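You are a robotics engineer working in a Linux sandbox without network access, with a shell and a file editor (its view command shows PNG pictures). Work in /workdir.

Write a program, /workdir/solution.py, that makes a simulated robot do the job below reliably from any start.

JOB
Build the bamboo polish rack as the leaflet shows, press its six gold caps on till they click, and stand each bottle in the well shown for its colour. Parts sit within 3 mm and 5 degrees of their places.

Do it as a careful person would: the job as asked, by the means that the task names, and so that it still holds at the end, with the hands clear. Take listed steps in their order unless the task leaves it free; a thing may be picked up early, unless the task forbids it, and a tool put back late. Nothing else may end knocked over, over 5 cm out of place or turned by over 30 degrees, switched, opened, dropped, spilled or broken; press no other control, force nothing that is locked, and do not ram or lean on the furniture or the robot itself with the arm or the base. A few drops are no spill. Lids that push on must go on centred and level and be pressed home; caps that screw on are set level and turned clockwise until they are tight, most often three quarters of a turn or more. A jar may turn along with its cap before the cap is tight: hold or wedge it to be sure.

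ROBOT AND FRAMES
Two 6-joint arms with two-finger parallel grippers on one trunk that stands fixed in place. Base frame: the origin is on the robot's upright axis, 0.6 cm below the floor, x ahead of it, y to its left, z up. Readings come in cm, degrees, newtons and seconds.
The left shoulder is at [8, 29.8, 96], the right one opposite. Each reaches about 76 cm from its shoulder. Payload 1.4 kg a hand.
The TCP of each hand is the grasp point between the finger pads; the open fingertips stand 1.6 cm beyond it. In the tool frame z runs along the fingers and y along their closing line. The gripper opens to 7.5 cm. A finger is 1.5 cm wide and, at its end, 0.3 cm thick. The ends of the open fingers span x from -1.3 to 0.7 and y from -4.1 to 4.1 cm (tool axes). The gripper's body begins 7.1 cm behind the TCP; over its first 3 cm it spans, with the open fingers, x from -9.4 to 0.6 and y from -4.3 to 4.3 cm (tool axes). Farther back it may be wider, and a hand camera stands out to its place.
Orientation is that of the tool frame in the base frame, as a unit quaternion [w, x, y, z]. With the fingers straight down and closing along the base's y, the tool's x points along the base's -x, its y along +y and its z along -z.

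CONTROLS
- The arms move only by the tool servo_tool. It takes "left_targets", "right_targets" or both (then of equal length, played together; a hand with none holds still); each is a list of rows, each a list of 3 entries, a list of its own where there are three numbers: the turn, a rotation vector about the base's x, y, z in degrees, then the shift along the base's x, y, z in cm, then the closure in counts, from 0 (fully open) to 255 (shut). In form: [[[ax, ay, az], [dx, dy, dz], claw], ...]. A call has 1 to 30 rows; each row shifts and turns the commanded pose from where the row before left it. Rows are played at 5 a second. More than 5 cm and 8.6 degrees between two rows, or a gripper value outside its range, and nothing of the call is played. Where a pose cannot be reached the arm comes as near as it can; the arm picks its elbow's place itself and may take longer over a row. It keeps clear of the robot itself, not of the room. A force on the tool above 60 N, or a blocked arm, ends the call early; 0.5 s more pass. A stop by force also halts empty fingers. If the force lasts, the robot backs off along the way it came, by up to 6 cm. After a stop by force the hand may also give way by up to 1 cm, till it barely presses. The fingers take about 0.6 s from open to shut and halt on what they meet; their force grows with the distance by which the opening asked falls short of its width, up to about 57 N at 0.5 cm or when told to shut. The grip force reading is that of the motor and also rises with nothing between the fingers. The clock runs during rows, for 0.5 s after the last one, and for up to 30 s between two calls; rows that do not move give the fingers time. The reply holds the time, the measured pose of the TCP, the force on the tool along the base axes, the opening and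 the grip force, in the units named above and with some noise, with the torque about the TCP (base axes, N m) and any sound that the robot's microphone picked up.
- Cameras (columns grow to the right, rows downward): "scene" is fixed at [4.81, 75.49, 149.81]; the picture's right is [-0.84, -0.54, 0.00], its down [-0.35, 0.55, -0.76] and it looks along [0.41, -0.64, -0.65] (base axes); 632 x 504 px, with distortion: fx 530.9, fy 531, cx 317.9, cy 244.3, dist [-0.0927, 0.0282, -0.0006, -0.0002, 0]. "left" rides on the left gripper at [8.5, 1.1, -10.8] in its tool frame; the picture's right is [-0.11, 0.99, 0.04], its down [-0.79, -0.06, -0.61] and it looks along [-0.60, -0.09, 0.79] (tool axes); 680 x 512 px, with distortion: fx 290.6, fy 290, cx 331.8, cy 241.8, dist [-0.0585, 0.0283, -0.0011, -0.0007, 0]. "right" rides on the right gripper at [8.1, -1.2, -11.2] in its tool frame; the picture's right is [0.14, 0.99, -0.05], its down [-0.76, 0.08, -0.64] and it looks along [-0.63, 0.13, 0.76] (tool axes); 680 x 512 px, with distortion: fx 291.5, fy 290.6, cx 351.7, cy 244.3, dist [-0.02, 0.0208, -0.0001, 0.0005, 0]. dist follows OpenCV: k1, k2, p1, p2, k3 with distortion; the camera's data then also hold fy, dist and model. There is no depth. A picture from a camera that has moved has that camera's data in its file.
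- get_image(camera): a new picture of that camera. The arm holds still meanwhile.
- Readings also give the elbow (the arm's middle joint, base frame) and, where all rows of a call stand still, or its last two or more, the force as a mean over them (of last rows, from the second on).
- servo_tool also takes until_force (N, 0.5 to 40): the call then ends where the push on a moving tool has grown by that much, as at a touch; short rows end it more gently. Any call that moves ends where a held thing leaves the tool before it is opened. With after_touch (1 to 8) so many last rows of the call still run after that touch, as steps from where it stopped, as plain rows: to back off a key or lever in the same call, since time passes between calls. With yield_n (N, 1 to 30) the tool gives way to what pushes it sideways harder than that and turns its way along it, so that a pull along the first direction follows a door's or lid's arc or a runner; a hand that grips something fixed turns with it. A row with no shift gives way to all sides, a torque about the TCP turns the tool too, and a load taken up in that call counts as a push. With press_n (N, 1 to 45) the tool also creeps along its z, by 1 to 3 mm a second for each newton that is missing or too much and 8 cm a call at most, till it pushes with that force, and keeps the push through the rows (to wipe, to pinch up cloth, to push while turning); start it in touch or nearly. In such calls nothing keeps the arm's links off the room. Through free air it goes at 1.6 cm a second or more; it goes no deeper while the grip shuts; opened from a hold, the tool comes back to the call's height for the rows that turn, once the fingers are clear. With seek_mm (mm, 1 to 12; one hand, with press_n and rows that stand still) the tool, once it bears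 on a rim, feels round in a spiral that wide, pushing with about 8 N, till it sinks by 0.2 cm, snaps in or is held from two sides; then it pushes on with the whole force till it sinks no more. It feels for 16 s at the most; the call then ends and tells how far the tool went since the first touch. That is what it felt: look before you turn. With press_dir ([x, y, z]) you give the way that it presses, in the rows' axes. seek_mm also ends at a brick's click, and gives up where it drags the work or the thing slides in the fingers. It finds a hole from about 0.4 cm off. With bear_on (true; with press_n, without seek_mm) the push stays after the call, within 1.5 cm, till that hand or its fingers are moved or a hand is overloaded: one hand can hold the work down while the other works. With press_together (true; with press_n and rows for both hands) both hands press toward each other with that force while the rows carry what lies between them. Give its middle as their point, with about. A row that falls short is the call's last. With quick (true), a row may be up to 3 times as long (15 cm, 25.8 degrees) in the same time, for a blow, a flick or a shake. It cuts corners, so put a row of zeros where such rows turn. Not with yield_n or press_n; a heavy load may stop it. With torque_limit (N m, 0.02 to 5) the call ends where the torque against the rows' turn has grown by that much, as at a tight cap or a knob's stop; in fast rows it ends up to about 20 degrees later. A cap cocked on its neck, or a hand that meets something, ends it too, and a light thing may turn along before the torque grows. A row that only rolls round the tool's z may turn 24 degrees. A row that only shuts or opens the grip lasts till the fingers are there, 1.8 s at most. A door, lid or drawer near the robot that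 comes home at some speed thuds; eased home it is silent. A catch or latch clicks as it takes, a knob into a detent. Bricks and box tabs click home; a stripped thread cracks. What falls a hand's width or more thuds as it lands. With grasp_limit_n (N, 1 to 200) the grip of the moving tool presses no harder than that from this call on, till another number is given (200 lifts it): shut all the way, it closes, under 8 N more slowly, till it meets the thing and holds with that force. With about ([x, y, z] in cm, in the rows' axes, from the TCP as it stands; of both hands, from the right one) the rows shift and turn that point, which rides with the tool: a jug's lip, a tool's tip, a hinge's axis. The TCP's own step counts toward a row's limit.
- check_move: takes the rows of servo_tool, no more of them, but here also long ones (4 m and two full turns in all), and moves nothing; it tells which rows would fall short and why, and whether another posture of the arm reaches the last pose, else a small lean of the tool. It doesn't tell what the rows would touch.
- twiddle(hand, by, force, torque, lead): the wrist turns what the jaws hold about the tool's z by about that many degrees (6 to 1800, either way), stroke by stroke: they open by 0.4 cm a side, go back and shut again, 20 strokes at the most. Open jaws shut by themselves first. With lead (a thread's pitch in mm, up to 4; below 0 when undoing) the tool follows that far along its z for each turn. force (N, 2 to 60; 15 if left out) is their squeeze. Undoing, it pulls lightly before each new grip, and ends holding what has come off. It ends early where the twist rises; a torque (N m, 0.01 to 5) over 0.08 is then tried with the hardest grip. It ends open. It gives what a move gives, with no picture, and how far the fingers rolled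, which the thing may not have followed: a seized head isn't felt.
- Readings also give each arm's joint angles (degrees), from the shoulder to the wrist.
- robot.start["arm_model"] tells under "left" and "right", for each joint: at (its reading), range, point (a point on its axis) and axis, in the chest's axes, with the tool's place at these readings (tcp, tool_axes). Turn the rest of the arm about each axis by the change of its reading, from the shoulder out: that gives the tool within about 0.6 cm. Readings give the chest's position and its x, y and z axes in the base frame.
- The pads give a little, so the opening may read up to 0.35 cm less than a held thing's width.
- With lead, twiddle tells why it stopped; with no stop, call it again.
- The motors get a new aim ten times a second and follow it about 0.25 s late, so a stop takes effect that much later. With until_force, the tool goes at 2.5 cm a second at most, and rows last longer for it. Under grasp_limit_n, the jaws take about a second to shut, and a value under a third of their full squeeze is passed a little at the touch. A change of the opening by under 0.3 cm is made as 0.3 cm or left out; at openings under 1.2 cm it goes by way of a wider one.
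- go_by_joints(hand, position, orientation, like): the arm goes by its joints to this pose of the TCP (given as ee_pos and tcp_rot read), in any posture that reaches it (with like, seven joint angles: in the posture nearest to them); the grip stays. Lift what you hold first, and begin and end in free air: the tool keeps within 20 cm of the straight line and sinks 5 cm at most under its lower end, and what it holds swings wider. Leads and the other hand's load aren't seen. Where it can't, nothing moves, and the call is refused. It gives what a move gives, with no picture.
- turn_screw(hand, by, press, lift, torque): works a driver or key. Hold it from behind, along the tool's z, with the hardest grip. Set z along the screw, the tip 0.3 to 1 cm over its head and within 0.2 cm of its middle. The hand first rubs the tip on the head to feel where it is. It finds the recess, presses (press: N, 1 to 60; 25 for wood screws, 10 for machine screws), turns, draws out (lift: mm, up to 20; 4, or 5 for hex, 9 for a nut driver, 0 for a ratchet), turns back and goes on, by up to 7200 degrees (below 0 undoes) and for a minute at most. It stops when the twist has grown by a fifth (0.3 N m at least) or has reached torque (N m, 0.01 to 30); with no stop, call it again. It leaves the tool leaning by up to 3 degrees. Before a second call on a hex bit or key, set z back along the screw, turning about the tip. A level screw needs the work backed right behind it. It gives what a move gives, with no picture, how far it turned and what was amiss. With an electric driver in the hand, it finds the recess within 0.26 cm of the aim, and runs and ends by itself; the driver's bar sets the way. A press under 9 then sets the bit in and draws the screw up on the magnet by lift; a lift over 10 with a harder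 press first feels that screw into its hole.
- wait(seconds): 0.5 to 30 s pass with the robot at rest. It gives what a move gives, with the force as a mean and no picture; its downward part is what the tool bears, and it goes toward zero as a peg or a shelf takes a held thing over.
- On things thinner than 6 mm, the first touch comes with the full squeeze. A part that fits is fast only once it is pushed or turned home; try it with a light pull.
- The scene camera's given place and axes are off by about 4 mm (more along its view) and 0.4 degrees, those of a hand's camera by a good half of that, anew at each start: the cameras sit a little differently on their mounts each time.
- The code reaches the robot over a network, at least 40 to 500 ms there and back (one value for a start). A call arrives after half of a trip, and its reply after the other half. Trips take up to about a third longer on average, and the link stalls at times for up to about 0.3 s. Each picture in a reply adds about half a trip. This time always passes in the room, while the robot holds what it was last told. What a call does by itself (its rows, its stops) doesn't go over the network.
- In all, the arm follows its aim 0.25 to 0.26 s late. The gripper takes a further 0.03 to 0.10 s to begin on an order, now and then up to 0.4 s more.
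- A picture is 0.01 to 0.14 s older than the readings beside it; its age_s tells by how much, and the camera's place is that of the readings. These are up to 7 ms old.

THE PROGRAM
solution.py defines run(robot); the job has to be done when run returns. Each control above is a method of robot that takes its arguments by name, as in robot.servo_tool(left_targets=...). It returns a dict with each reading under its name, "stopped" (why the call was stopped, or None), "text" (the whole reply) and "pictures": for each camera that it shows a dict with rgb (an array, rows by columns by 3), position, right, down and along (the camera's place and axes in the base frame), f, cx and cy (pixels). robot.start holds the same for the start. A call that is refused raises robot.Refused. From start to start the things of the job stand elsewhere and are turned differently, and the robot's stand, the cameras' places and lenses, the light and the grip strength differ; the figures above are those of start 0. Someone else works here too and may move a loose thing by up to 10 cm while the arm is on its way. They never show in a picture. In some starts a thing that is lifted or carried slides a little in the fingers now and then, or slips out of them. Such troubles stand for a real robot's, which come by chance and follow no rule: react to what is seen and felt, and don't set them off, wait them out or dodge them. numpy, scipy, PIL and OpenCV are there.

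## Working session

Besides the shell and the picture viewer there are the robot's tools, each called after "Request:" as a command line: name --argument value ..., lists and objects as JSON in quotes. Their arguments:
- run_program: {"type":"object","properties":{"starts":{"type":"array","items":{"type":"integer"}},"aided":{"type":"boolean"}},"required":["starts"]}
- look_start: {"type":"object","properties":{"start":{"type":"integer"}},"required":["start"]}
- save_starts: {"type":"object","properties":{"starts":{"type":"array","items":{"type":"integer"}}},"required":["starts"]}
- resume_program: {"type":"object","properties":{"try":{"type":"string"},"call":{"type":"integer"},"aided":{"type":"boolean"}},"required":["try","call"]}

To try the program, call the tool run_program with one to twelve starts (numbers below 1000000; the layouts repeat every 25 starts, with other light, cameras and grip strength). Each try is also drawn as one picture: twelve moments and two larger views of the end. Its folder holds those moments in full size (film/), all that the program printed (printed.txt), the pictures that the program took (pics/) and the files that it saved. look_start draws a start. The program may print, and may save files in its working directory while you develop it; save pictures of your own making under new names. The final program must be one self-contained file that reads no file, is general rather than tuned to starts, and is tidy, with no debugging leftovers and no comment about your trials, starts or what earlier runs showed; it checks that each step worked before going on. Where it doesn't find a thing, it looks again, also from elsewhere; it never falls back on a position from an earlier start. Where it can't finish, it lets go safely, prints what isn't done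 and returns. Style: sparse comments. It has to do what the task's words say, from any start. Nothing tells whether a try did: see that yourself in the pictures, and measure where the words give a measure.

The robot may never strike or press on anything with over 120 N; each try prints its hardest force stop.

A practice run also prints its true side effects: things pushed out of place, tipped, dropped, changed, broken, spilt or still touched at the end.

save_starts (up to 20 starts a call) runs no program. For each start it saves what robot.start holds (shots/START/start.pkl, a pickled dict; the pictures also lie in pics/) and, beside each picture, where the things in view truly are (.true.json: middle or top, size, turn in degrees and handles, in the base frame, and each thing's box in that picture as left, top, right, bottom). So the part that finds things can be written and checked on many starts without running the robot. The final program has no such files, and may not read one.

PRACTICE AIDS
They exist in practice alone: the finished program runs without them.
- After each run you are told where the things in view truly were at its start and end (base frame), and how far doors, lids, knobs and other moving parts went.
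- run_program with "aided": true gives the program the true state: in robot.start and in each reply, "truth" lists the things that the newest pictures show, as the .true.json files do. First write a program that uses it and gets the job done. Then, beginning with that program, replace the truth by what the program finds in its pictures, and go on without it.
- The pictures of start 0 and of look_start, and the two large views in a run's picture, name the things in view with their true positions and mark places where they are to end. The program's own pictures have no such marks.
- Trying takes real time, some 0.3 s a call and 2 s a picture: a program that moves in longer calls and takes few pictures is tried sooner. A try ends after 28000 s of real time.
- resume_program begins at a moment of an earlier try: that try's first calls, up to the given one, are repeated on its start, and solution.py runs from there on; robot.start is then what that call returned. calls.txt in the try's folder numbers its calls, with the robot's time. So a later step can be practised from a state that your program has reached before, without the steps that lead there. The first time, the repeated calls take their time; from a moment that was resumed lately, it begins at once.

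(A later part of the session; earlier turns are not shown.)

```bash
cd /workdir && ls && ls parts && wc -l parts/*
```

```text
build.py
ed.py
lib.py
log.sh
mkcal.py
mont.py
off.py
ov.py
parts
pics
runs
shots
solution.py
src
start0
t1.py
t10.py
t11.py
t12.py
t13.py
t14.py
t15.py
t16.py
t17.py
t18.py
t19.py
t2.py
t20.py
t21.py
t22.py
t23.py
t24.py
t25.py
t26.py
t27.py
t28.py
t29.py
t3.py
t30.py
t4.py
t5.py
t6.py
t7.py
t8.py
t9.py
tab.py
v
x_cal.py
x_job.py
x_press.py
x_survey.py
a_math.py
b_shapes.py
c_view.py
d_world.py
e_leaflet.py
f_arm.py
g_survey.py
h_plan.py
i_fit.py
j_job.py
z_dev.py
  194 parts/a_math.py
  135 parts/b_shapes.py
  121 parts/c_view.py
  438 parts/d_world.py
   93 parts/e_leaflet.py
  212 parts/f_arm.py
  176 parts/g_survey.py
  155 parts/h_plan.py
  107 parts/i_fit.py
  139 parts/j_job.py
   75 parts/z_dev.py
 1845 total
```

```bash
cd /workdir && cat parts/a_math.py parts/b_shapes.py
```

```text
"""Builds the bamboo polish rack, clicks its caps on and fills its wells as the leaflet shows.

Units are cm, degrees and newtons. The world frame is the base frame lowered to the table top.
"""
import itertools

import cv2
import numpy as np
from scipy import ndimage
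from scipy.optimize import linear_sum_assignment
from scipy.spatial import cKDTree
from scipy.spatial.transform import Rotation


# ---------------------------------------------------------------- geometry

UP = np.array([0.0, 0.0, 1.0])
RAD = np.pi / 180


def rot(v):
    return cv2.Rodrigues(np.asarray(v, float) * RAD)[0]


def rotvec(R):
    return Rotation.from_matrix(R).as_rotvec() / RAD


def rx(a):
    c, s = np.cos(a * RAD), np.sin(a * RAD)
    return np.array([[1, 0, 0], [0, c, -s], [0, s, c]])


def ry(a):
    c, s = np.cos(a * RAD), np.sin(a * RAD)
    return np.array([[c, 0, s], [0, 1, 0], [-s, 0, c]])


def rz(a):
    c, s = np.cos(a * RAD), np.sin(a * RAD)
    return np.array([[c, -s, 0], [s, c, 0], [0, 0, 1]])


def pose(R=None, p=(0, 0, 0)):
    T = np.eye(4)
    if R is not None:
        T[:3, :3] = R
    T[:3, 3] = p
    return T


def shift(x, y, z):
    return pose(None, (x, y, z))


def about(R, point):
    return pose(R, point - R @ point)


def raised(T, height):
    return shift(0, 0, height) @ T


def inv(T):
    return pose(T[:3, :3].T, -T[:3, :3].T @ T[:3, 3])


def apply(T, points):
    return np.asarray(points, float) @ T[:3, :3].T + T[:3, 3]


def apply_all(poses, points):
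    return points @ poses[:, :3, :3].transpose(0, 2, 1) + poses[:, None, :3, 3]


def unit(v):
    v = np.asarray(v, float)
    return v / (np.linalg.norm(v, axis=-1, keepdims=True) + 1e-12)


def wrap(angle, period=360.0):
    return (angle + period / 2) % period - period / 2


def yaw_of(T):
    return np.arctan2(T[1, 0], T[0, 0]) / RAD


def lean_of(T):
    return np.arccos(np.clip(T[2, 2], -1, 1)) / RAD


def nudge(twist):
    """The pose for a small motion: rotation vector, then shift."""
    return pose(rot(twist[:3]), twist[3:])


def nudges(twists):
    poses = np.tile(np.eye(4), (len(twists), 1, 1))
    poses[:, :3, :3] = Rotation.from_rotvec(twists[:, :3] * RAD).as_matrix()
    poses[:, :3, 3] = twists[:, 3:]
    return poses


def twist_of(T):
    return np.r_[rotvec(T[:3, :3]), T[:3, 3]]


def adjoint(T):
    """Turns a twist in the frame T into the same motion in the frame that T is given in."""
    R, (x, y, z) = T[:3, :3], T[:3, 3]
    A = np.zeros((6, 6))
    A[:3, :3] = A[3:, 3:] = R
    A[3:, :3] = RAD * np.array([[0, -z, y], [z, 0, -x], [-y, x, 0]]) @ R
    return A


def blend(A, B, share):
    return A @ nudge(twist_of(inv(A) @ B) * share)


def lattice(*axes):
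    return np.stack(np.meshgrid(*axes, indexing="ij"), -1).reshape(-1, len(axes)).astype(float)


# ---------------------------------------------------------------- arm kinematics

SIGN = {"left": 1.0, "right": -1.0}
UPPER_ARM, FOREARM, WRIST, HAND, HAND_OFFSET, ELBOW_BEND = 26.4, 25.23, 7.39, 16.66, 4.42, 13.76
LOW_LIMIT = np.array([-100, -40, 22, -86, -85, -115.0])
HIGH_LIMIT = np.array([100, 110, 165, 86, 85, 115.0])


def mount_of(hand):
    return np.array([6.0, 30.0 * SIGN[hand], 96.0])


def links(hand, q):
    """Frames of upper arm, forearm, wrist, hand and tool; q is azimuth, shoulder, elbow, pitch, yaw, roll."""
    upper = pose(rz(q[0]), mount_of(hand)) @ pose(ry(q[1]), (2.0, 0, 0))
    fore = upper @ pose(ry(q[2] - ELBOW_BEND), (0, 0, UPPER_ARM))
    wrist = fore @ pose(ry(q[3] + ELBOW_BEND), (0, 0, FOREARM))
    palm = wrist @ pose(rx(q[4]) @ rz(q[5]), (0, 0, WRIST))
    return upper, fore, wrist, palm, palm @ shift(HAND_OFFSET, 0, HAND)


def fk(hand, q):
    return links(hand, q)[-1]


def jacobian(hand, q):
    """The twist about the arm's mount that a degree of each joint gives the tool."""
    upper, fore, wrist, palm, _ = np.array(links(hand, q))[:, :3]
    axes = np.array([UP, upper[:, 1], fore[:, 1], wrist[:, 1], wrist[:, 0], palm[:, 2]])
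    points = np.array([mount_of(hand), upper[:, 3], fore[:, 3], wrist[:, 3], palm[:, 3], palm[:, 3]]) - mount_of(hand)
    return np.hstack([axes, np.cross(points, axes) * RAD]).T


def ik(hand, T):
    w = apply(T, (-HAND_OFFSET, 0, -HAND)) - mount_of(hand)
    azimuth = np.arctan2(w[1], w[0]) / RAD
    M = rz(-azimuth) @ T[:3, :3]
    pitch = np.arctan2(M[0, 2], M[2, 2]) % (2 * np.pi)
    r, z = np.hypot(w[0], w[1]) - 2.0 - WRIST * np.sin(pitch), w[2] - WRIST * np.cos(pitch)
    cosine = (r * r + z * z - UPPER_ARM ** 2 - FOREARM ** 2) / (2 * UPPER_ARM * FOREARM)
    if abs(cosine) >= 1:
        return None
    bend = np.arccos(cosine)
    shoulder = (np.arctan2(r, z) - np.arctan2(FOREARM * np.sin(bend), UPPER_ARM + FOREARM * cosine)) / RAD
    elbow = bend / RAD + ELBOW_BEND
    return np.array([azimuth, shoulder, elbow, pitch / RAD - shoulder - elbow,
                     np.arcsin(np.clip(-M[1, 2], -1, 1)) / RAD, np.arctan2(M[1, 0], M[1, 1]) / RAD])


def within_limits(q, margin=0.0):
    return q is not None and np.minimum(q - LOW_LIMIT, HIGH_LIMIT - q).min() > margin


def gravity_load(q):
    """Torque of the arm's own weight on the shoulder, elbow, pitch and yaw joints, in kg m."""
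    upper, fore, pitch, yaw = np.array([q[1], q[1] + q[2] - ELBOW_BEND, q[1] + q[2] + q[3], q[4]]) * RAD
    wrist = 0.144 * np.sin(pitch)
    elbow = wrist + 0.505 * np.sin(fore)
    return np.array([elbow + 0.845 * np.sin(upper), elbow, wrist, 0.08 * np.sin(yaw) * np.cos(pitch)])


def tool_rot(heading, tilt, roll=0.0):
    """Fingers down, then tilted so that they point toward the heading."""
    return rz(heading) @ ry(180 - tilt) @ rz(roll)


def read_pose(reply, hand):
    w, x, y, z = reply[hand + "_tcp_rot"]
    return pose(Rotation.from_quat([x, y, z, w]).as_matrix(), reply[hand + "_ee_pos"])


# ---------------------------------------------------------------- the parts, at their nominal size

BASE_TOP, SLOT_FLOOR, SLOT_X = 1.7, 0.7, 9.4
ROW_Y, STEP_TOP, PEG_HEIGHT, PEG_RADIUS = (-5.0, 0.0, 5.0), (2.8, 5.4, 8.0), 1.95, 0.3
SHELF_TOP, WELL_FLOOR, WELL_X = 1.2, 0.3, (-5.0, 0.0, 5.0)
HOLDER_TOP = 0.5
PAD = 1.0


def line(a, b):
    a, b = np.array(a, float), np.array(b, float)
    count = max(2, int(np.linalg.norm(b - a) / 0.7))
    along = (np.arange(count)[:, None] + 0.5) / count * 0.92 + 0.04
    return np.hstack([a + along * (b - a), np.tile(unit(b - a), (count, 1))])


def loop(corners):
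    return np.vstack([line(a, b) for a, b in zip(corners, np.roll(corners, 1, 0))])


def prism(corners, depth):
    corners = np.array(corners, float)
    return np.vstack([loop(corners), loop(corners + depth)] + [line(c, c + depth) for c in corners])


def oblong(half_x, half_y, z=0.0, x=0.0):
    return [(x - half_x, -half_y, z), (x + half_x, -half_y, z), (x + half_x, half_y, z), (x - half_x, half_y, z)]


def ring(centre, radius, count):
    a = np.arange(count) * 2 * np.pi / count
    return np.c_[np.array(centre) + radius * np.c_[np.cos(a), np.sin(a), 0 * a], -np.sin(a), np.cos(a), 0 * a]


class Shape:
    """A kind of part: boxes and turned pieces, its sharp edges, inner points by paint, and the ways it can rest."""

    def __init__(self, name, period, core, rests, boxes=(), turned=(), edges=()):
        self.name, self.period, self.core, self.rests = name, period, core, rests
        self.edges = np.vstack([np.zeros((0, 6)), *edges])
        self.turned = [(np.array([0, y, 0.0]), np.array(profile)) for y, profile in turned]
        solids = [(*low, *high, False) for low, high in boxes]
        for (_, y, _), profile in self.turned:
            r = profile[:, 0].max()
            solids.append((-r, y - r, profile[0, 1], r, y + r, profile[-1, 1], True))
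        solids = np.array(solids, float)
        self.centres, self.halves = (solids[:, :3] + solids[:, 3:6]) / 2, (solids[:, 3:6] - solids[:, :3]) / 2
        self.is_round = solids[:, 6] > 0
        self.hulls = [lattice(*zip(low, high)) for low, high in boxes]
        self.hulls += [np.vstack([ring(foot + UP * z, r, 8)[:, :3] for r, z in profile]) for foot, profile in self.turned]
        self.skin = np.vstack(self.hulls + [self.edges[::2, :3]])
        self.middle = (self.skin.min(0) + self.skin.max(0)) / 2
        self.radius = np.linalg.norm(self.skin - self.middle, axis=1).max()

    def outline(self, eye):
        """Points and tangents on the edges and on the silhouette as seen from the eye."""
        found = [self.edges]
        for foot, profile in self.turned:
            sight = unit(eye - foot - UP * profile[:, 1].mean())
            across = unit([-sight[1], sight[0] + 1e-6, 0])
            k = np.diff(profile[:, 1]).argmax()
            for side in (-across, across):
                found.append(line(*(foot + r * side + z * UP for r, z in profile[k:k + 2])))
            count = int(3 + 4 * profile[k, 0]) if len(self.turned) > 1 else 11
            a = (np.arange(2 * count)[:, None] + 0.5) * np.pi / count
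            out = np.cos(a) * across + np.sin(a) * np.cross(sight, across)
            flat = np.hypot(out[:, 0], out[:, 1])
            r, z = profile[(np.c_[flat, out[:, 2]] @ profile.T).argmax(1)].T
            found.append(np.c_[foot + np.c_[out[:, :2] * (r / flat)[:, None], z], np.cross(out, sight)])
        found = np.vstack(found)
        return found[:, :3], found[:, 3:]

    def blocks(self, points, eye):
        """Which points have this shape between them and the eye."""
        start = points[:, None] - self.centres
        way = (eye - points)[:, None] + 1e-9
        halves = self.halves - np.where(self.is_round, 0.15 * self.halves[:, 0], 0.03)[:, None]
        halves[self.is_round, 2] -= 0.2 * self.halves[self.is_round, 0]
        a, b = (-halves - start) / way, (halves - start) / way
        enter, leave = np.maximum(np.minimum(a, b).max(2), 0), np.minimum(np.maximum(a, b).min(2), 1)
        nearest = np.clip(-(start * way)[..., :2].sum(2) / (way[..., :2] ** 2).sum(2), enter, leave)
        passes = np.linalg.norm((start + nearest[..., None] * way)[..., :2], axis=2) > halves[:, 0]
        return ((leave > enter) & ~(passes & self.is_round)).any(1)

    def distance(self, points):
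        d = np.abs(points[:, None] - self.centres)
        d[:, self.is_round, 0] = np.hypot(d[:, self.is_round, 0], d[:, self.is_round, 1])
        d[:, self.is_round, 1] = 0
        d -= self.halves
        return (np.linalg.norm(np.maximum(d, 0), axis=2) + np.minimum(d.max(2), 0)).min(1)


def make_side():
    outline, boxes, pegs, core = [(-0.6, 7.5, 0), (-0.6, -7.5, 0)], [], [], []
    for y, top in zip(ROW_Y, STEP_TOP):
        outline += [(-0.6, y - 2.5, top), (-0.6, y + 2.5, top)]
        boxes.append(((-0.6, y - 2.5, 0), (0.6, 7.5, top)))
        pegs.append((y, [(PEG_RADIUS, top), (PEG_RADIUS, top + PEG_HEIGHT - 0.1), (PEG_RADIUS - 0.1, top + PEG_HEIGHT)]))
        core += [(0, y + dy, z) for dy in (-2.2, -0.7, 0.7, 2.2) for z in np.arange(top - 0.3, 1, -2.2)]
        core.append((0, y, top + 1.6))
    lying = [pose(ry(a), (0, 0, 0.6)) for a in (-90, 90)]
    return Shape("side", 360, {"wood": np.array(core)}, [shift(0, 0, HOLDER_TOP), pose()] + lying,
                 boxes, pegs, [prism(outline, (1.2, 0, 0))])


SIDE = make_side()
BASE = Shape("base", 180, {"wood": lattice(np.linspace(-11.2, 11.2, 8), np.linspace(-8.4, 8.4, 6), [1.3])}, [pose()],
             [((-11.8, -9, 0), (11.8, 9, BASE_TOP))], (),
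             [prism(oblong(11.8, 9), (0, 0, BASE_TOP))] + [loop(oblong(0.655, 7.56, BASE_TOP, x)) for x in (-SLOT_X, SLOT_X)])
SHELF = Shape("shelf", 180, {"wood": lattice(np.linspace(-10.4, 10.4, 12), (-2, 2), [0.8])}, [pose()],
              [((-10.8, -2.35, 0), (10.8, 2.35, SHELF_TOP))], (),
              [prism(oblong(10.8, 2.35), (0, 0, SHELF_TOP))] + [ring((x, 0, SHELF_TOP), 0.345, 8) for x in (-SLOT_X, SLOT_X)]
              + [ring((x, 0, SHELF_TOP), 1.515, 14) for x in WELL_X])
CAP = Shape("cap", 0, {"wood": np.vstack([ring((0, 0, z), 0.35, 4)[:, :3] for z in (0.5, 1.0)])},
            [pose(), pose(rx(180), (0, 0, 1.55)), pose(ry(90), (0, 0, 0.8))],
            turned=[(0, [(0.8, 0), (0.8, 1.1), (0.64, 1.38), (0.3, 1.52), (0, 1.55)])])
BOTTLE = Shape("bottle", 0, {"dark": np.vstack([ring((0, 0, z), 0.35, 4)[:, :3] for z in (4.3, 5.1)]),
                             "colour": np.vstack([ring((0, 0, z), 1.0, 5)[:, :3] for z in (0.8, 2.0)])},
               [pose(), pose(ry(90), (0, 0, 1.4))],
               turned=[(0, [(1.25, 0), (1.4, 0.25), (1.4, 2.9), (1.2, 3.35), (0.8, 3.6)]), (0, [(0.8, 3.85), (0.7, 6.9)])],
               edges=[ring((0, 0, 6.95), 0.56, 8)])
HOLDER_RAILS = Shape("rails", 180, {}, [], [((-1.3, -5.0, -0.5), (1.3, 5.0, 1.1))])


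def finger_pieces(width):
    """Convex pieces of the gripper in the tool frame."""
    levels = [(1.6, -0.5, 0.3), (-1.0, -2.3, 0.75), (-5.3, -7.1, 2.4), (-7.1, -8.6, 2.4)]
    pieces = []
    for side in (-1, 1):
        slices = [side * np.array([0, width / 2, 0]) + [(0.6, 0, z), (0.6, side * out, z), (far, 0, z), (far, side * out, z)]
                  for z, far, out in levels]
        pieces += [np.vstack(pair) for pair in zip(slices, slices[1:])]
    return pieces + [lattice((-9.4, 0.6), (-4.6, 4.6), (-6.2, -10.5))]
```

```bash
cd /workdir && cat parts/f_arm.py parts/h_plan.py
```

```text
# ---------------------------------------------------------------- moving the arms

STIFFNESS = np.array([80, 80, 80, 10, 10, 10.0])
FRICTION = np.array([0.12, 0.24, 0.18, 0.13, 0.11, 0.15])
FULL_OPENING = 7.5
PLATFORM = Shape("platform", 360, {}, [], [((-30, -44, 79), (15.8, 44, 86))])
LEAFLET = Shape("leaflet", 360, {}, [], [((-34, -7, -1), (10, 28, 0))])
WALL = Shape("wall", 360, {}, [], [((0, -20, 0), (100, 0, 80))])


class Trouble(Exception):
    """A step went wrong; the job looks again and has another try."""


def camera_pose(picture):
    u, _, v = np.linalg.svd(np.array([picture["right"], picture["down"], picture["along"]], float).T)
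    return pose(u @ v, picture["position"])


def hand_balls(width, bracket):
    """Balls (x, y, z, radius) in the tool frame that outline fingers, body and camera."""
    balls = []
    for z in (1.5, 1.0, 0.3, -0.4, -1.1, -1.9, -2.7, -3.5, -4.4, -5.3, -6.2):
        far, out = np.interp(-z, (-1.6, 1, 5.3, 7.1), (-0.5, -2.3, -7.1, -8.6)), np.interp(-z, (-1.6, 1, 5.3), (0.3, 0.75, 2.4))
        for x, y in itertools.product(np.linspace(far + 0.1, 0.5, 2 + int(-far / 0.9)), (0.1, out - 0.1)):
            balls += [(x, side * (width / 2 + y), z, 0.1) for side in (-1, 1)]
    body = lattice(np.linspace(-8.4, -0.4, 6), np.linspace(-3.5, 3.5, 5), [-7.3], [1.0])
    motor = lattice([-HAND_OFFSET], [0], (-11, -14, -17), [3.8])
    return np.vstack([balls, body, motor, [(*apply(bracket, (0, 0, -1)), 1.8), (4, 0, -12.5, 1.8)]])


class Arm:
    def __init__(self, robot, world, hand):
        self.robot, self.world, self.hand = robot, world, hand
        self.held, self.clicks = None, 0
        self.lag, self.trend = np.zeros(6), np.zeros(6)
        self.read(robot.start)
        self.aim, self.command = self.q, fk(hand, self.q)
        self.claw = self.counts(self.width)
        self.home = ik(hand, pose(tool_rot(0, 0), mount_of(hand) + (17, 0, 1)))

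    @staticmethod
    def counts(width):
        return int(np.clip(255 * (1 - width / FULL_OPENING), 0, 255))

    def read(self, reply):
        self.reply = reply
        self.clicks += any(sound in reply["text"] for sound in ("snap", "click"))
        self.q = ik(self.hand, read_pose(reply, self.hand))
        self.width = reply[self.hand + "_grip_width"]

    def tool(self):
        return self.world.tool(self.hand, self.q)

    def play(self, path, pushes=itertools.repeat(0)):
        """Follows these joint readings, one row each where the step allows it, making up for sag and friction."""
        rows = []
        for q, push in zip(path, pushes):
            self.trend, self.aim = np.clip(self.trend + (q - self.aim) / 0.15, -1, 1), q
            T = fk(self.hand, q + self.lag + FRICTION * self.trend + push)
            turn, step = rotvec(T[:3, :3] @ self.command[:3, :3].T), T[:3, 3] - self.command[:3, 3]
            count = 1 + int(max(np.linalg.norm(turn) / 8.4, np.linalg.norm(step) / 4.8))
            rows += [[(turn / count).tolist(), (step / count).tolist(), self.claw]] * count
            self.command = T
        for first in range(0, len(rows), 30):
            self.read(self.robot.servo_tool(**{self.hand + "_targets": rows[first:first + 30]}))
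            if self.reply["stopped"]:
                self.aim, self.command = self.q, fk(self.hand, self.q)
                raise Trouble(f"the {self.hand} arm was stopped: {self.reply['stopped']}")

    def glide(self, waypoints, pace=1.0, learn=0.3):
        """Moves through free air along straight lines in joint space, easing in and out."""
        corners = np.array([self.q, *waypoints])
        dense = np.vstack([np.linspace(a, b, 8, endpoint=False) for a, b in zip(corners, corners[1:])] + [corners[-1]])
        poses = [fk(self.hand, q) for q in dense]
        steps = np.array([twist_of(inv(A) @ B) for A, B in zip(poses, poses[1:])])
        effort = np.r_[0, np.cumsum(np.maximum(np.linalg.norm(steps[:, :3], axis=1) / 8, np.linalg.norm(steps[:, 3:], axis=1) / 4))]
        count = int(np.ceil(effort[-1] / pace + 1.4))
        speed = np.minimum(1, np.minimum((np.arange(count) + 1) / 2, (count - np.arange(count)) / 3))
        marks = np.cumsum(np.r_[speed, 0]) / speed.sum() * effort[-1]
        self.play(np.array([np.interp(marks, effort, column) for column in dense.T]).T)
        miss = corners[-1] - self.q
        if np.abs(miss[:3]).max() > 2.5:
            note("resync", self.hand, miss)  # dev
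            self.command = fk(self.hand, self.q + self.lag)
        else:
            self.lag = np.clip(self.lag + learn * miss * (np.abs(miss) < 1.5), -2, 2)

    def joints(self, T):
        q = self.world.joints(self.hand, T, rounds=6)
        if not within_limits(q, -3):
            raise Trouble(f"a pose is out of the {self.hand} arm's reach")
        return q

    def slide(self, T, pace=0.5, learn=0.7):
        """Moves the tool along a straight line."""
        start = self.tool()
        self.glide([self.joints(blend(start, T, share)) for share in (1 / 3, 2 / 3, 1)], pace, learn)

    def trim(self, tolerance):
        """Takes out what is left of the last move's error."""
        for _ in range(3):
            miss = (fk(self.hand, self.aim) - fk(self.hand, self.q))[:3, 3]
            note("  trim", miss)  # dev
            if np.linalg.norm(miss * (1, 1, 0.7)) < tolerance:
                break
            self.play([self.aim] * 2)
            self.lag = np.clip(self.lag + 0.8 * (self.aim - self.q), -2, 2)

    def push_for(self, q, force, point):
        """How far the soft joints must be overdriven at q to exert a force at a point of the tool frame."""
        here = apply(self.world.tool(self.hand, q), point)
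        levers = np.array([apply(self.world.tool(self.hand, q + 0.01 * e), point) - here for e in np.eye(6)]) / RAD
        return levers @ force / STIFFNESS / RAD

    def grip(self, width, **options):
        if self.counts(width) != self.claw:
            self.claw = self.counts(width)
            self.read(self.robot.servo_tool(**{self.hand + "_targets": [[[0, 0, 0], [0, 0, 0], self.claw]]}, **options))

    def snap(self):
        """A picture taken with the arm at rest."""
        for _ in range(4):
            picture = self.robot.get_image(camera=self.hand)["pictures"][self.hand]
            before, self.q = self.q, ik(self.hand, camera_pose(picture) @ inv(self.world.brackets[self.hand]))
            if np.abs(twist_of(inv(fk(self.hand, before)) @ fk(self.hand, self.q))[3:]).max() < 0.08:
                break
            note("resnap", self.q - before)  # dev
        return View(self.hand, picture, self.q, self.width)

    def look(self):
        view = self.snap()
        self.world.age(self.held)
        self.world.track(view)
        saw(self.world, view)  # dev
        return view

    def clearance(self, configurations, width, load=None, ignore=(), extra=(), floor=0.0, tips=0.0):
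        """For each configuration, the gap between the arm with its load (shape, pose in the tool) and all else."""
        world = self.world
        balls = hand_balls(width, world.bracket(self.hand))
        if load:
            balls = np.vstack([balls, np.c_[apply(load[1], load[0].skin * world.scale), np.zeros(len(load[0].skin))]])
        radii = np.r_[balls[:, 3] - tips * (balls[:, 2] > 0.5), 4.0, 4.0, 4.0]
        points = []
        for q in configurations:
            _, fore, _, _, tool = world.links(self.hand, q)
            points.append(np.vstack([apply(tool, balls[:, :3]), apply(fore, np.outer((1, 0.75, 0.5), UP * FOREARM))]))
        points = np.vstack(points)
        radii = np.tile(radii, len(configurations))
        gap = points[:, 2] - radii - floor
        solids = [(thing.shape, world.place_of(thing), world.scale) for thing in world.standing() if thing not in ignore]
        solids += [(shape, T, world.scale) for shape, T in extra] + [(shape, T, 1.0) for shape, T in world.fixtures()]
        for shape, T, scale in solids:
            near = np.linalg.norm(points - apply(T, shape.middle * scale), axis=1) - radii < shape.radius + 3
            if near.any():
                gap[near] = np.minimum(gap[near], shape.distance(apply(inv(T), points[near]) / scale) * scale - radii[near])
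        return np.minimum(gap.reshape(len(configurations), -1).min(1), 3)

    def lifted(self, q, height):
        """A configuration with the hand about that much higher."""
        higher = ik(self.hand, raised(fk(self.hand, q), height))
        if higher is None or higher[2] < LOW_LIMIT[2]:
            swing = height / np.linalg.norm((fk(self.hand, q)[:3, 3] - mount_of(self.hand))[:2]) / RAD
            higher = q + swing * np.array([0, -1, 0, 0.5, 0, 0])
        return np.clip(higher, LOW_LIMIT, HIGH_LIMIT)

    def travel(self, goal):
        """Goes to a configuration, passing over whatever stands between."""
        load = self.held and (self.held.shape, self.held.local)
        heights = [self.world.tool(self.hand, q)[2, 3] for q in (self.q, goal)]
        ends = self.clearance([self.q, goal], self.width, load)
        best = None
        for level in (0, 11, 15, 19, 23, 27):
            way = [self.q] + [self.lifted(q, level - z) for q, z in zip((self.q, goal), heights) if level > z + 0.5] + [goal]
            samples = np.vstack([np.linspace(a, b, 3 + int(np.abs(b - a).max() / 2.5)) for a, b in zip(way, way[1:])])
            away = np.array([np.abs(samples - end).max(1) for end in (self.q, goal)])
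            wanted = np.minimum(2.2, (ends[:, None] - 0.4 + 0.06 * away).min(0))
            spare = (self.clearance(samples, self.width, load) - wanted).min()
            if best is None or spare > best[0]:
                best = spare, way
            if spare >= 0:
                break
        if best[0] < -1.5:
            raise Trouble(f"the {self.hand} arm has no free way")
        self.glide(best[1][1:], 0.85 if self.held else 1.0)

    def park(self):
        if np.abs(self.q - self.home).max() > 3:
            self.travel(self.home)

    def viewpoint(self, target, distance, tilt, swing=0.0, roll=0.0):
        """A free configuration, if there is one, from which the camera sees the target past the fingers."""
        offset = target - mount_of(self.hand)
        R = tool_rot(np.arctan2(offset[1], offset[0]) / RAD + swing, tilt, roll)
        for farther in (0, 3, 6, 10, 15):
            eye = target - (distance + farther) * R @ (-np.sin(22 * RAD), 0, np.cos(22 * RAD))
            q = self.world.joints(self.hand, pose(R, eye - R @ self.world.bracket(self.hand)[:3, 3]))
            if within_limits(q) and self.clearance([q], self.width, floor=2.0)[0] > 2.5:
                return q
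        return None

    def look_at(self, target, ways):
        views = []
        for way in ways:
            q = self.viewpoint(target, *way)
            if q is not None:
                self.travel(q)
                views.append(self.look())
        return views


# ---------------------------------------------------------------- choosing how to carry a part

RELAY_COST = 4.0


class Hold:
    """A way to grip a part: the tool's pose in the part's frame, with the pads' middle at the given point."""

    def __init__(self, R, point, width, cost, floor=0.2, precise=True):
        tips = lattice((-0.5, 0.6), (-width / 2 - 0.5, width / 2 + 0.5), [1.6 - PAD]) @ R.T
        self.point = np.array([point[0], point[1], max(point[2], floor - tips[:, 2].min())])
        self.tool = pose(R, self.point - PAD * R[:, 2])
        self.width, self.cost, self.precise = width, cost, precise
        self.opening = min(width + 1.5, FULL_OPENING)


def holds(shape, s):
    if shape is SIDE:
        for heading, tilt in itertools.product((90, -90), range(-10, 51, 10)):
            for cost, point in enumerate([(0, 2.3, 3.7), (0, 4.6, 5.8), (0, -1, 3.4)]):
                yield Hold(tool_rot(heading, tilt), np.array(point) * s, 1.2 * s, cost / 2 + ((tilt - 15) / 25) ** 2)
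        for heading, tilt in itertools.product((0, 180), range(-60, 71, 10)):
            yield Hold(tool_rot(heading, tilt), (0, 5 * s, 0), 5 * s, 1.5 + ((tilt - 10) / 25) ** 2, 5.6 * s, -20 <= tilt <= 40)
    elif shape is SHELF:
        for x, tilt in itertools.product((0, -2.5, 2.5, -5, -7.5), range(0, 41, 10)):
            for skew in (0, -6, 6) if tilt < 30 else (0,):
                cost = (x / 3) ** 2 + ((tilt - 8) / 25) ** 2 + abs(skew)
                yield Hold(rx(skew) @ tool_rot(0, tilt), (x * s, 0, 0), 4.7 * s, cost, 0.25, abs(x) < 6 and not skew)
    elif shape is CAP:
        for tilt in (-50, -36, -20, 0, 12, 24, 34, 42, 47, 51, 60):
            yield Hold(tool_rot(0, tilt), (0, 0, 0.75), 1.6 * s, ((tilt - 12) / 22) ** 2, 0.2, -25 < tilt < 45)
        for roll in (-15, 15):
            yield Hold(tool_rot(0, 54, roll), (0, 0, 0.75), 1.6 * s, 8, 0.1, False)
    else:
        for tilt in (-60, -45, -20, 0, 12, 24, 36, 48, 62):
            yield Hold(tool_rot(0, tilt), (0, 0, 5.2 * s), 1.55 * s, ((tilt - 12) / 30) ** 2)


def variants(shape, T):
    """The poses in which a part looks as it does at T."""
    if not shape.period and abs(T[2, 2]) < 0.7:
        T = T @ pose(rz(np.arctan2(T[2, 1], T[2, 0]) / RAD))
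    return [T @ pose(rz(turn)) for turn in range(0, 360, shape.period or 15)]


def strain(q):
    """How awkward a configuration is."""
    if not within_limits(q):
        return np.inf
    spare = np.minimum(q - LOW_LIMIT, HIGH_LIMIT - q)
    return 2 * (np.maximum(0, 1 - spare / (10, 10, 30, 10, 10, 10)) ** 2).sum() + (q[4] / 50) ** 2 + (q[5] / 150) ** 2


class Stop:
    """One end of a carry: an arm with a hold on the part at pose T, which it comes to from a height above."""

    def __init__(self, arm, hold, T, height, cost):
        self.arm, self.hold, self.T, self.height, self.cost = arm, hold, T, height, cost


class Planner:
    def __init__(self, bench):
        self.bench, self.world = bench, bench.world

    def stop(self, arm, thing, hold, T, entry=None):
        """The best way for this arm and hold to get at the part at pose T. The entry is the motion from T to where fitting starts."""
        world, shape, best, bound = self.world, thing.shape, None, np.inf
        top = apply(T, shape.skin * world.scale)[:, 2].max()
        options = [(strain(world.joints(arm.hand, U @ hold.tool)), U) for U in variants(shape, T)]
        for cost, U in sorted(options, key=lambda option: option[0]):
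            if cost >= bound:
                break
            height = max(3.5, top + 2 - apply(U, hold.point)[2])
            moves = [shift(0, 0, h) for h in (0, 1.5, height)] + ([] if entry is None else [entry, raised(entry, 3.5)])
            way = [world.joints(arm.hand, move @ U @ hold.tool) for move in moves]
            if not all(within_limits(q, 0 if entry is None else 2) for q in way):
                continue
            gap = arm.clearance(way[:3], hold.opening, ignore=[thing], extra=[(shape, U)], floor=-0.6, tips=0.5).min()
            cost = max([cost] + [strain(q) for q in way[3:4]]) + 4 * max(0, 1 - gap / 0.9) ** 2
            if gap > 0.3 and cost < bound:
                best, bound = Stop(arm, hold, U, height, cost), cost
        return best

    def stops(self, thing, T, choices, entry=None):
        stops = [self.stop(arm, thing, hold, T, entry) for arm in self.bench.arms.values() for hold in choices]
        return sorted(filter(None, stops), key=lambda stop: stop.cost + stop.hold.cost)

    def free_poses(self, thing, rest):
        """Poses on the table or the bare base where a part can be put down with room round it, and how cramped each is."""
        world, shape, s = self.world, thing.shape, self.world.scale
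        rest = pose(rest[:3, :3], rest[:3, 3] * s)
        period = shape.period if abs(rest[2, 2]) > 0.9 else 360
        poses = np.array([shift(*spot) @ pose(rz(yaw)) @ rest for spot in spots_in((22, 60, -36, 42), 2.0)
                          for yaw in range(0, period or 1, 30)])
        points = apply_all(poses, shape.skin[::1 + len(shape.skin) // 40] * s).reshape(-1, 3) * (1, 1, 0) + 0.6 * UP
        room = self.bench.room_at(points) - 1
        for other in world.standing():
            if other is not thing and not other.carrier:
                room = np.minimum(room, other.shape.distance(apply(inv(other.local), points) / s) * s)
        room = room.reshape(len(poses), -1).min(1)
        found = [(T, max(0, 4 - gap) / 3) for T, gap in zip(poses, room) if gap > 1.2]
        if shape is SIDE:
            found += [(self.bench.base.local @ pose(rz(yaw), (x, 0, BASE_TOP * s)) @ rest, 0.2)
                      for x in (-2, 2) for yaw in (-30, 0, 30, 150, 180, 210)]
        return found

    def relay(self, thing, firsts, lasts, rest, bound):
        """The cheapest place to put a part down between one of the first holds and one of the last."""
        world, options = self.world, []
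        poses = self.free_poses(thing, rest)
        poses = [poses[k] for k in np.random.default_rng(0).permutation(len(poses))[:600 if thing.shape.period else 70]] + poses[-12:]

        def rough(stops, T):
            ways = variants(thing.shape, T)[::1 if thing.shape.period else 3]
            costs = [stop.cost + stop.hold.cost + min(strain(world.joints(stop.arm.hand, U @ stop.hold.tool)) for U in ways)
                     for stop in stops]
            return (min(costs), stops[np.argmin(costs)]) if stops else (0, None)

        for T, cramped in poses:
            (cost, first), (further, last) = rough(firsts, T), rough(lasts, T)
            options.append((cost + further + cramped, cramped, T, first, last))
        best = None
        for cost, cramped, T, first, last in sorted(options, key=lambda option: option[0])[:60]:
            if cost >= bound:
                break
            ends = [(stop, self.stop(stop.arm, thing, stop.hold, T)) for stop in (first, last) if stop]
            if all(there for _, there in ends):
                cost = cramped + sum(stop.cost + stop.hold.cost + there.cost for stop, there in ends)
                if cost < bound:
                    best, bound = ends[0], cost
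        return best

    def carry(self, thing, seat):
        """The next carry toward the seat: where to pick, where to put, and whether that is the seat itself."""
        choices = list(holds(thing.shape, self.world.scale))
        firsts = self.stops(thing, self.world.place_of(thing), choices)
        lasts = self.stops(thing, seat, [hold for hold in choices if hold.precise], entry_motion(thing.shape, seat, self.world.scale))
        if not firsts or not lasts:
            raise Trouble(f"a {thing.shape.name}{chr(39) + 's place' if firsts else ''} can't be reached")
        direct = [(a.cost + a.hold.cost + 1.5 * b.cost, a, b) for a in firsts for b in lasts if (a.arm, a.hold) == (b.arm, b.hold)]
        cost, pick, put = min(direct, key=lambda option: option[0], default=(np.inf, None, None))
        if cost > RELAY_COST + 1:
            few = [[stop for arm in self.bench.arms.values() for stop in [stop for stop in stops if stop.arm is arm][:count]]
                   for stops, count in ((firsts, 4), (lasts, 2))]
            relay = self.relay(thing, *few, pose(), cost - RELAY_COST)
            for rest in (pose(), thing.shape.rests[-1]):
                if not relay and not pick:
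                    relay = self.relay(thing, few[0], [], rest, np.inf)
            if relay:
                return *relay, False
        if not pick:
            raise Trouble(f"there is no way to bring a {thing.shape.name} to its place")
        return pick, put, True
```

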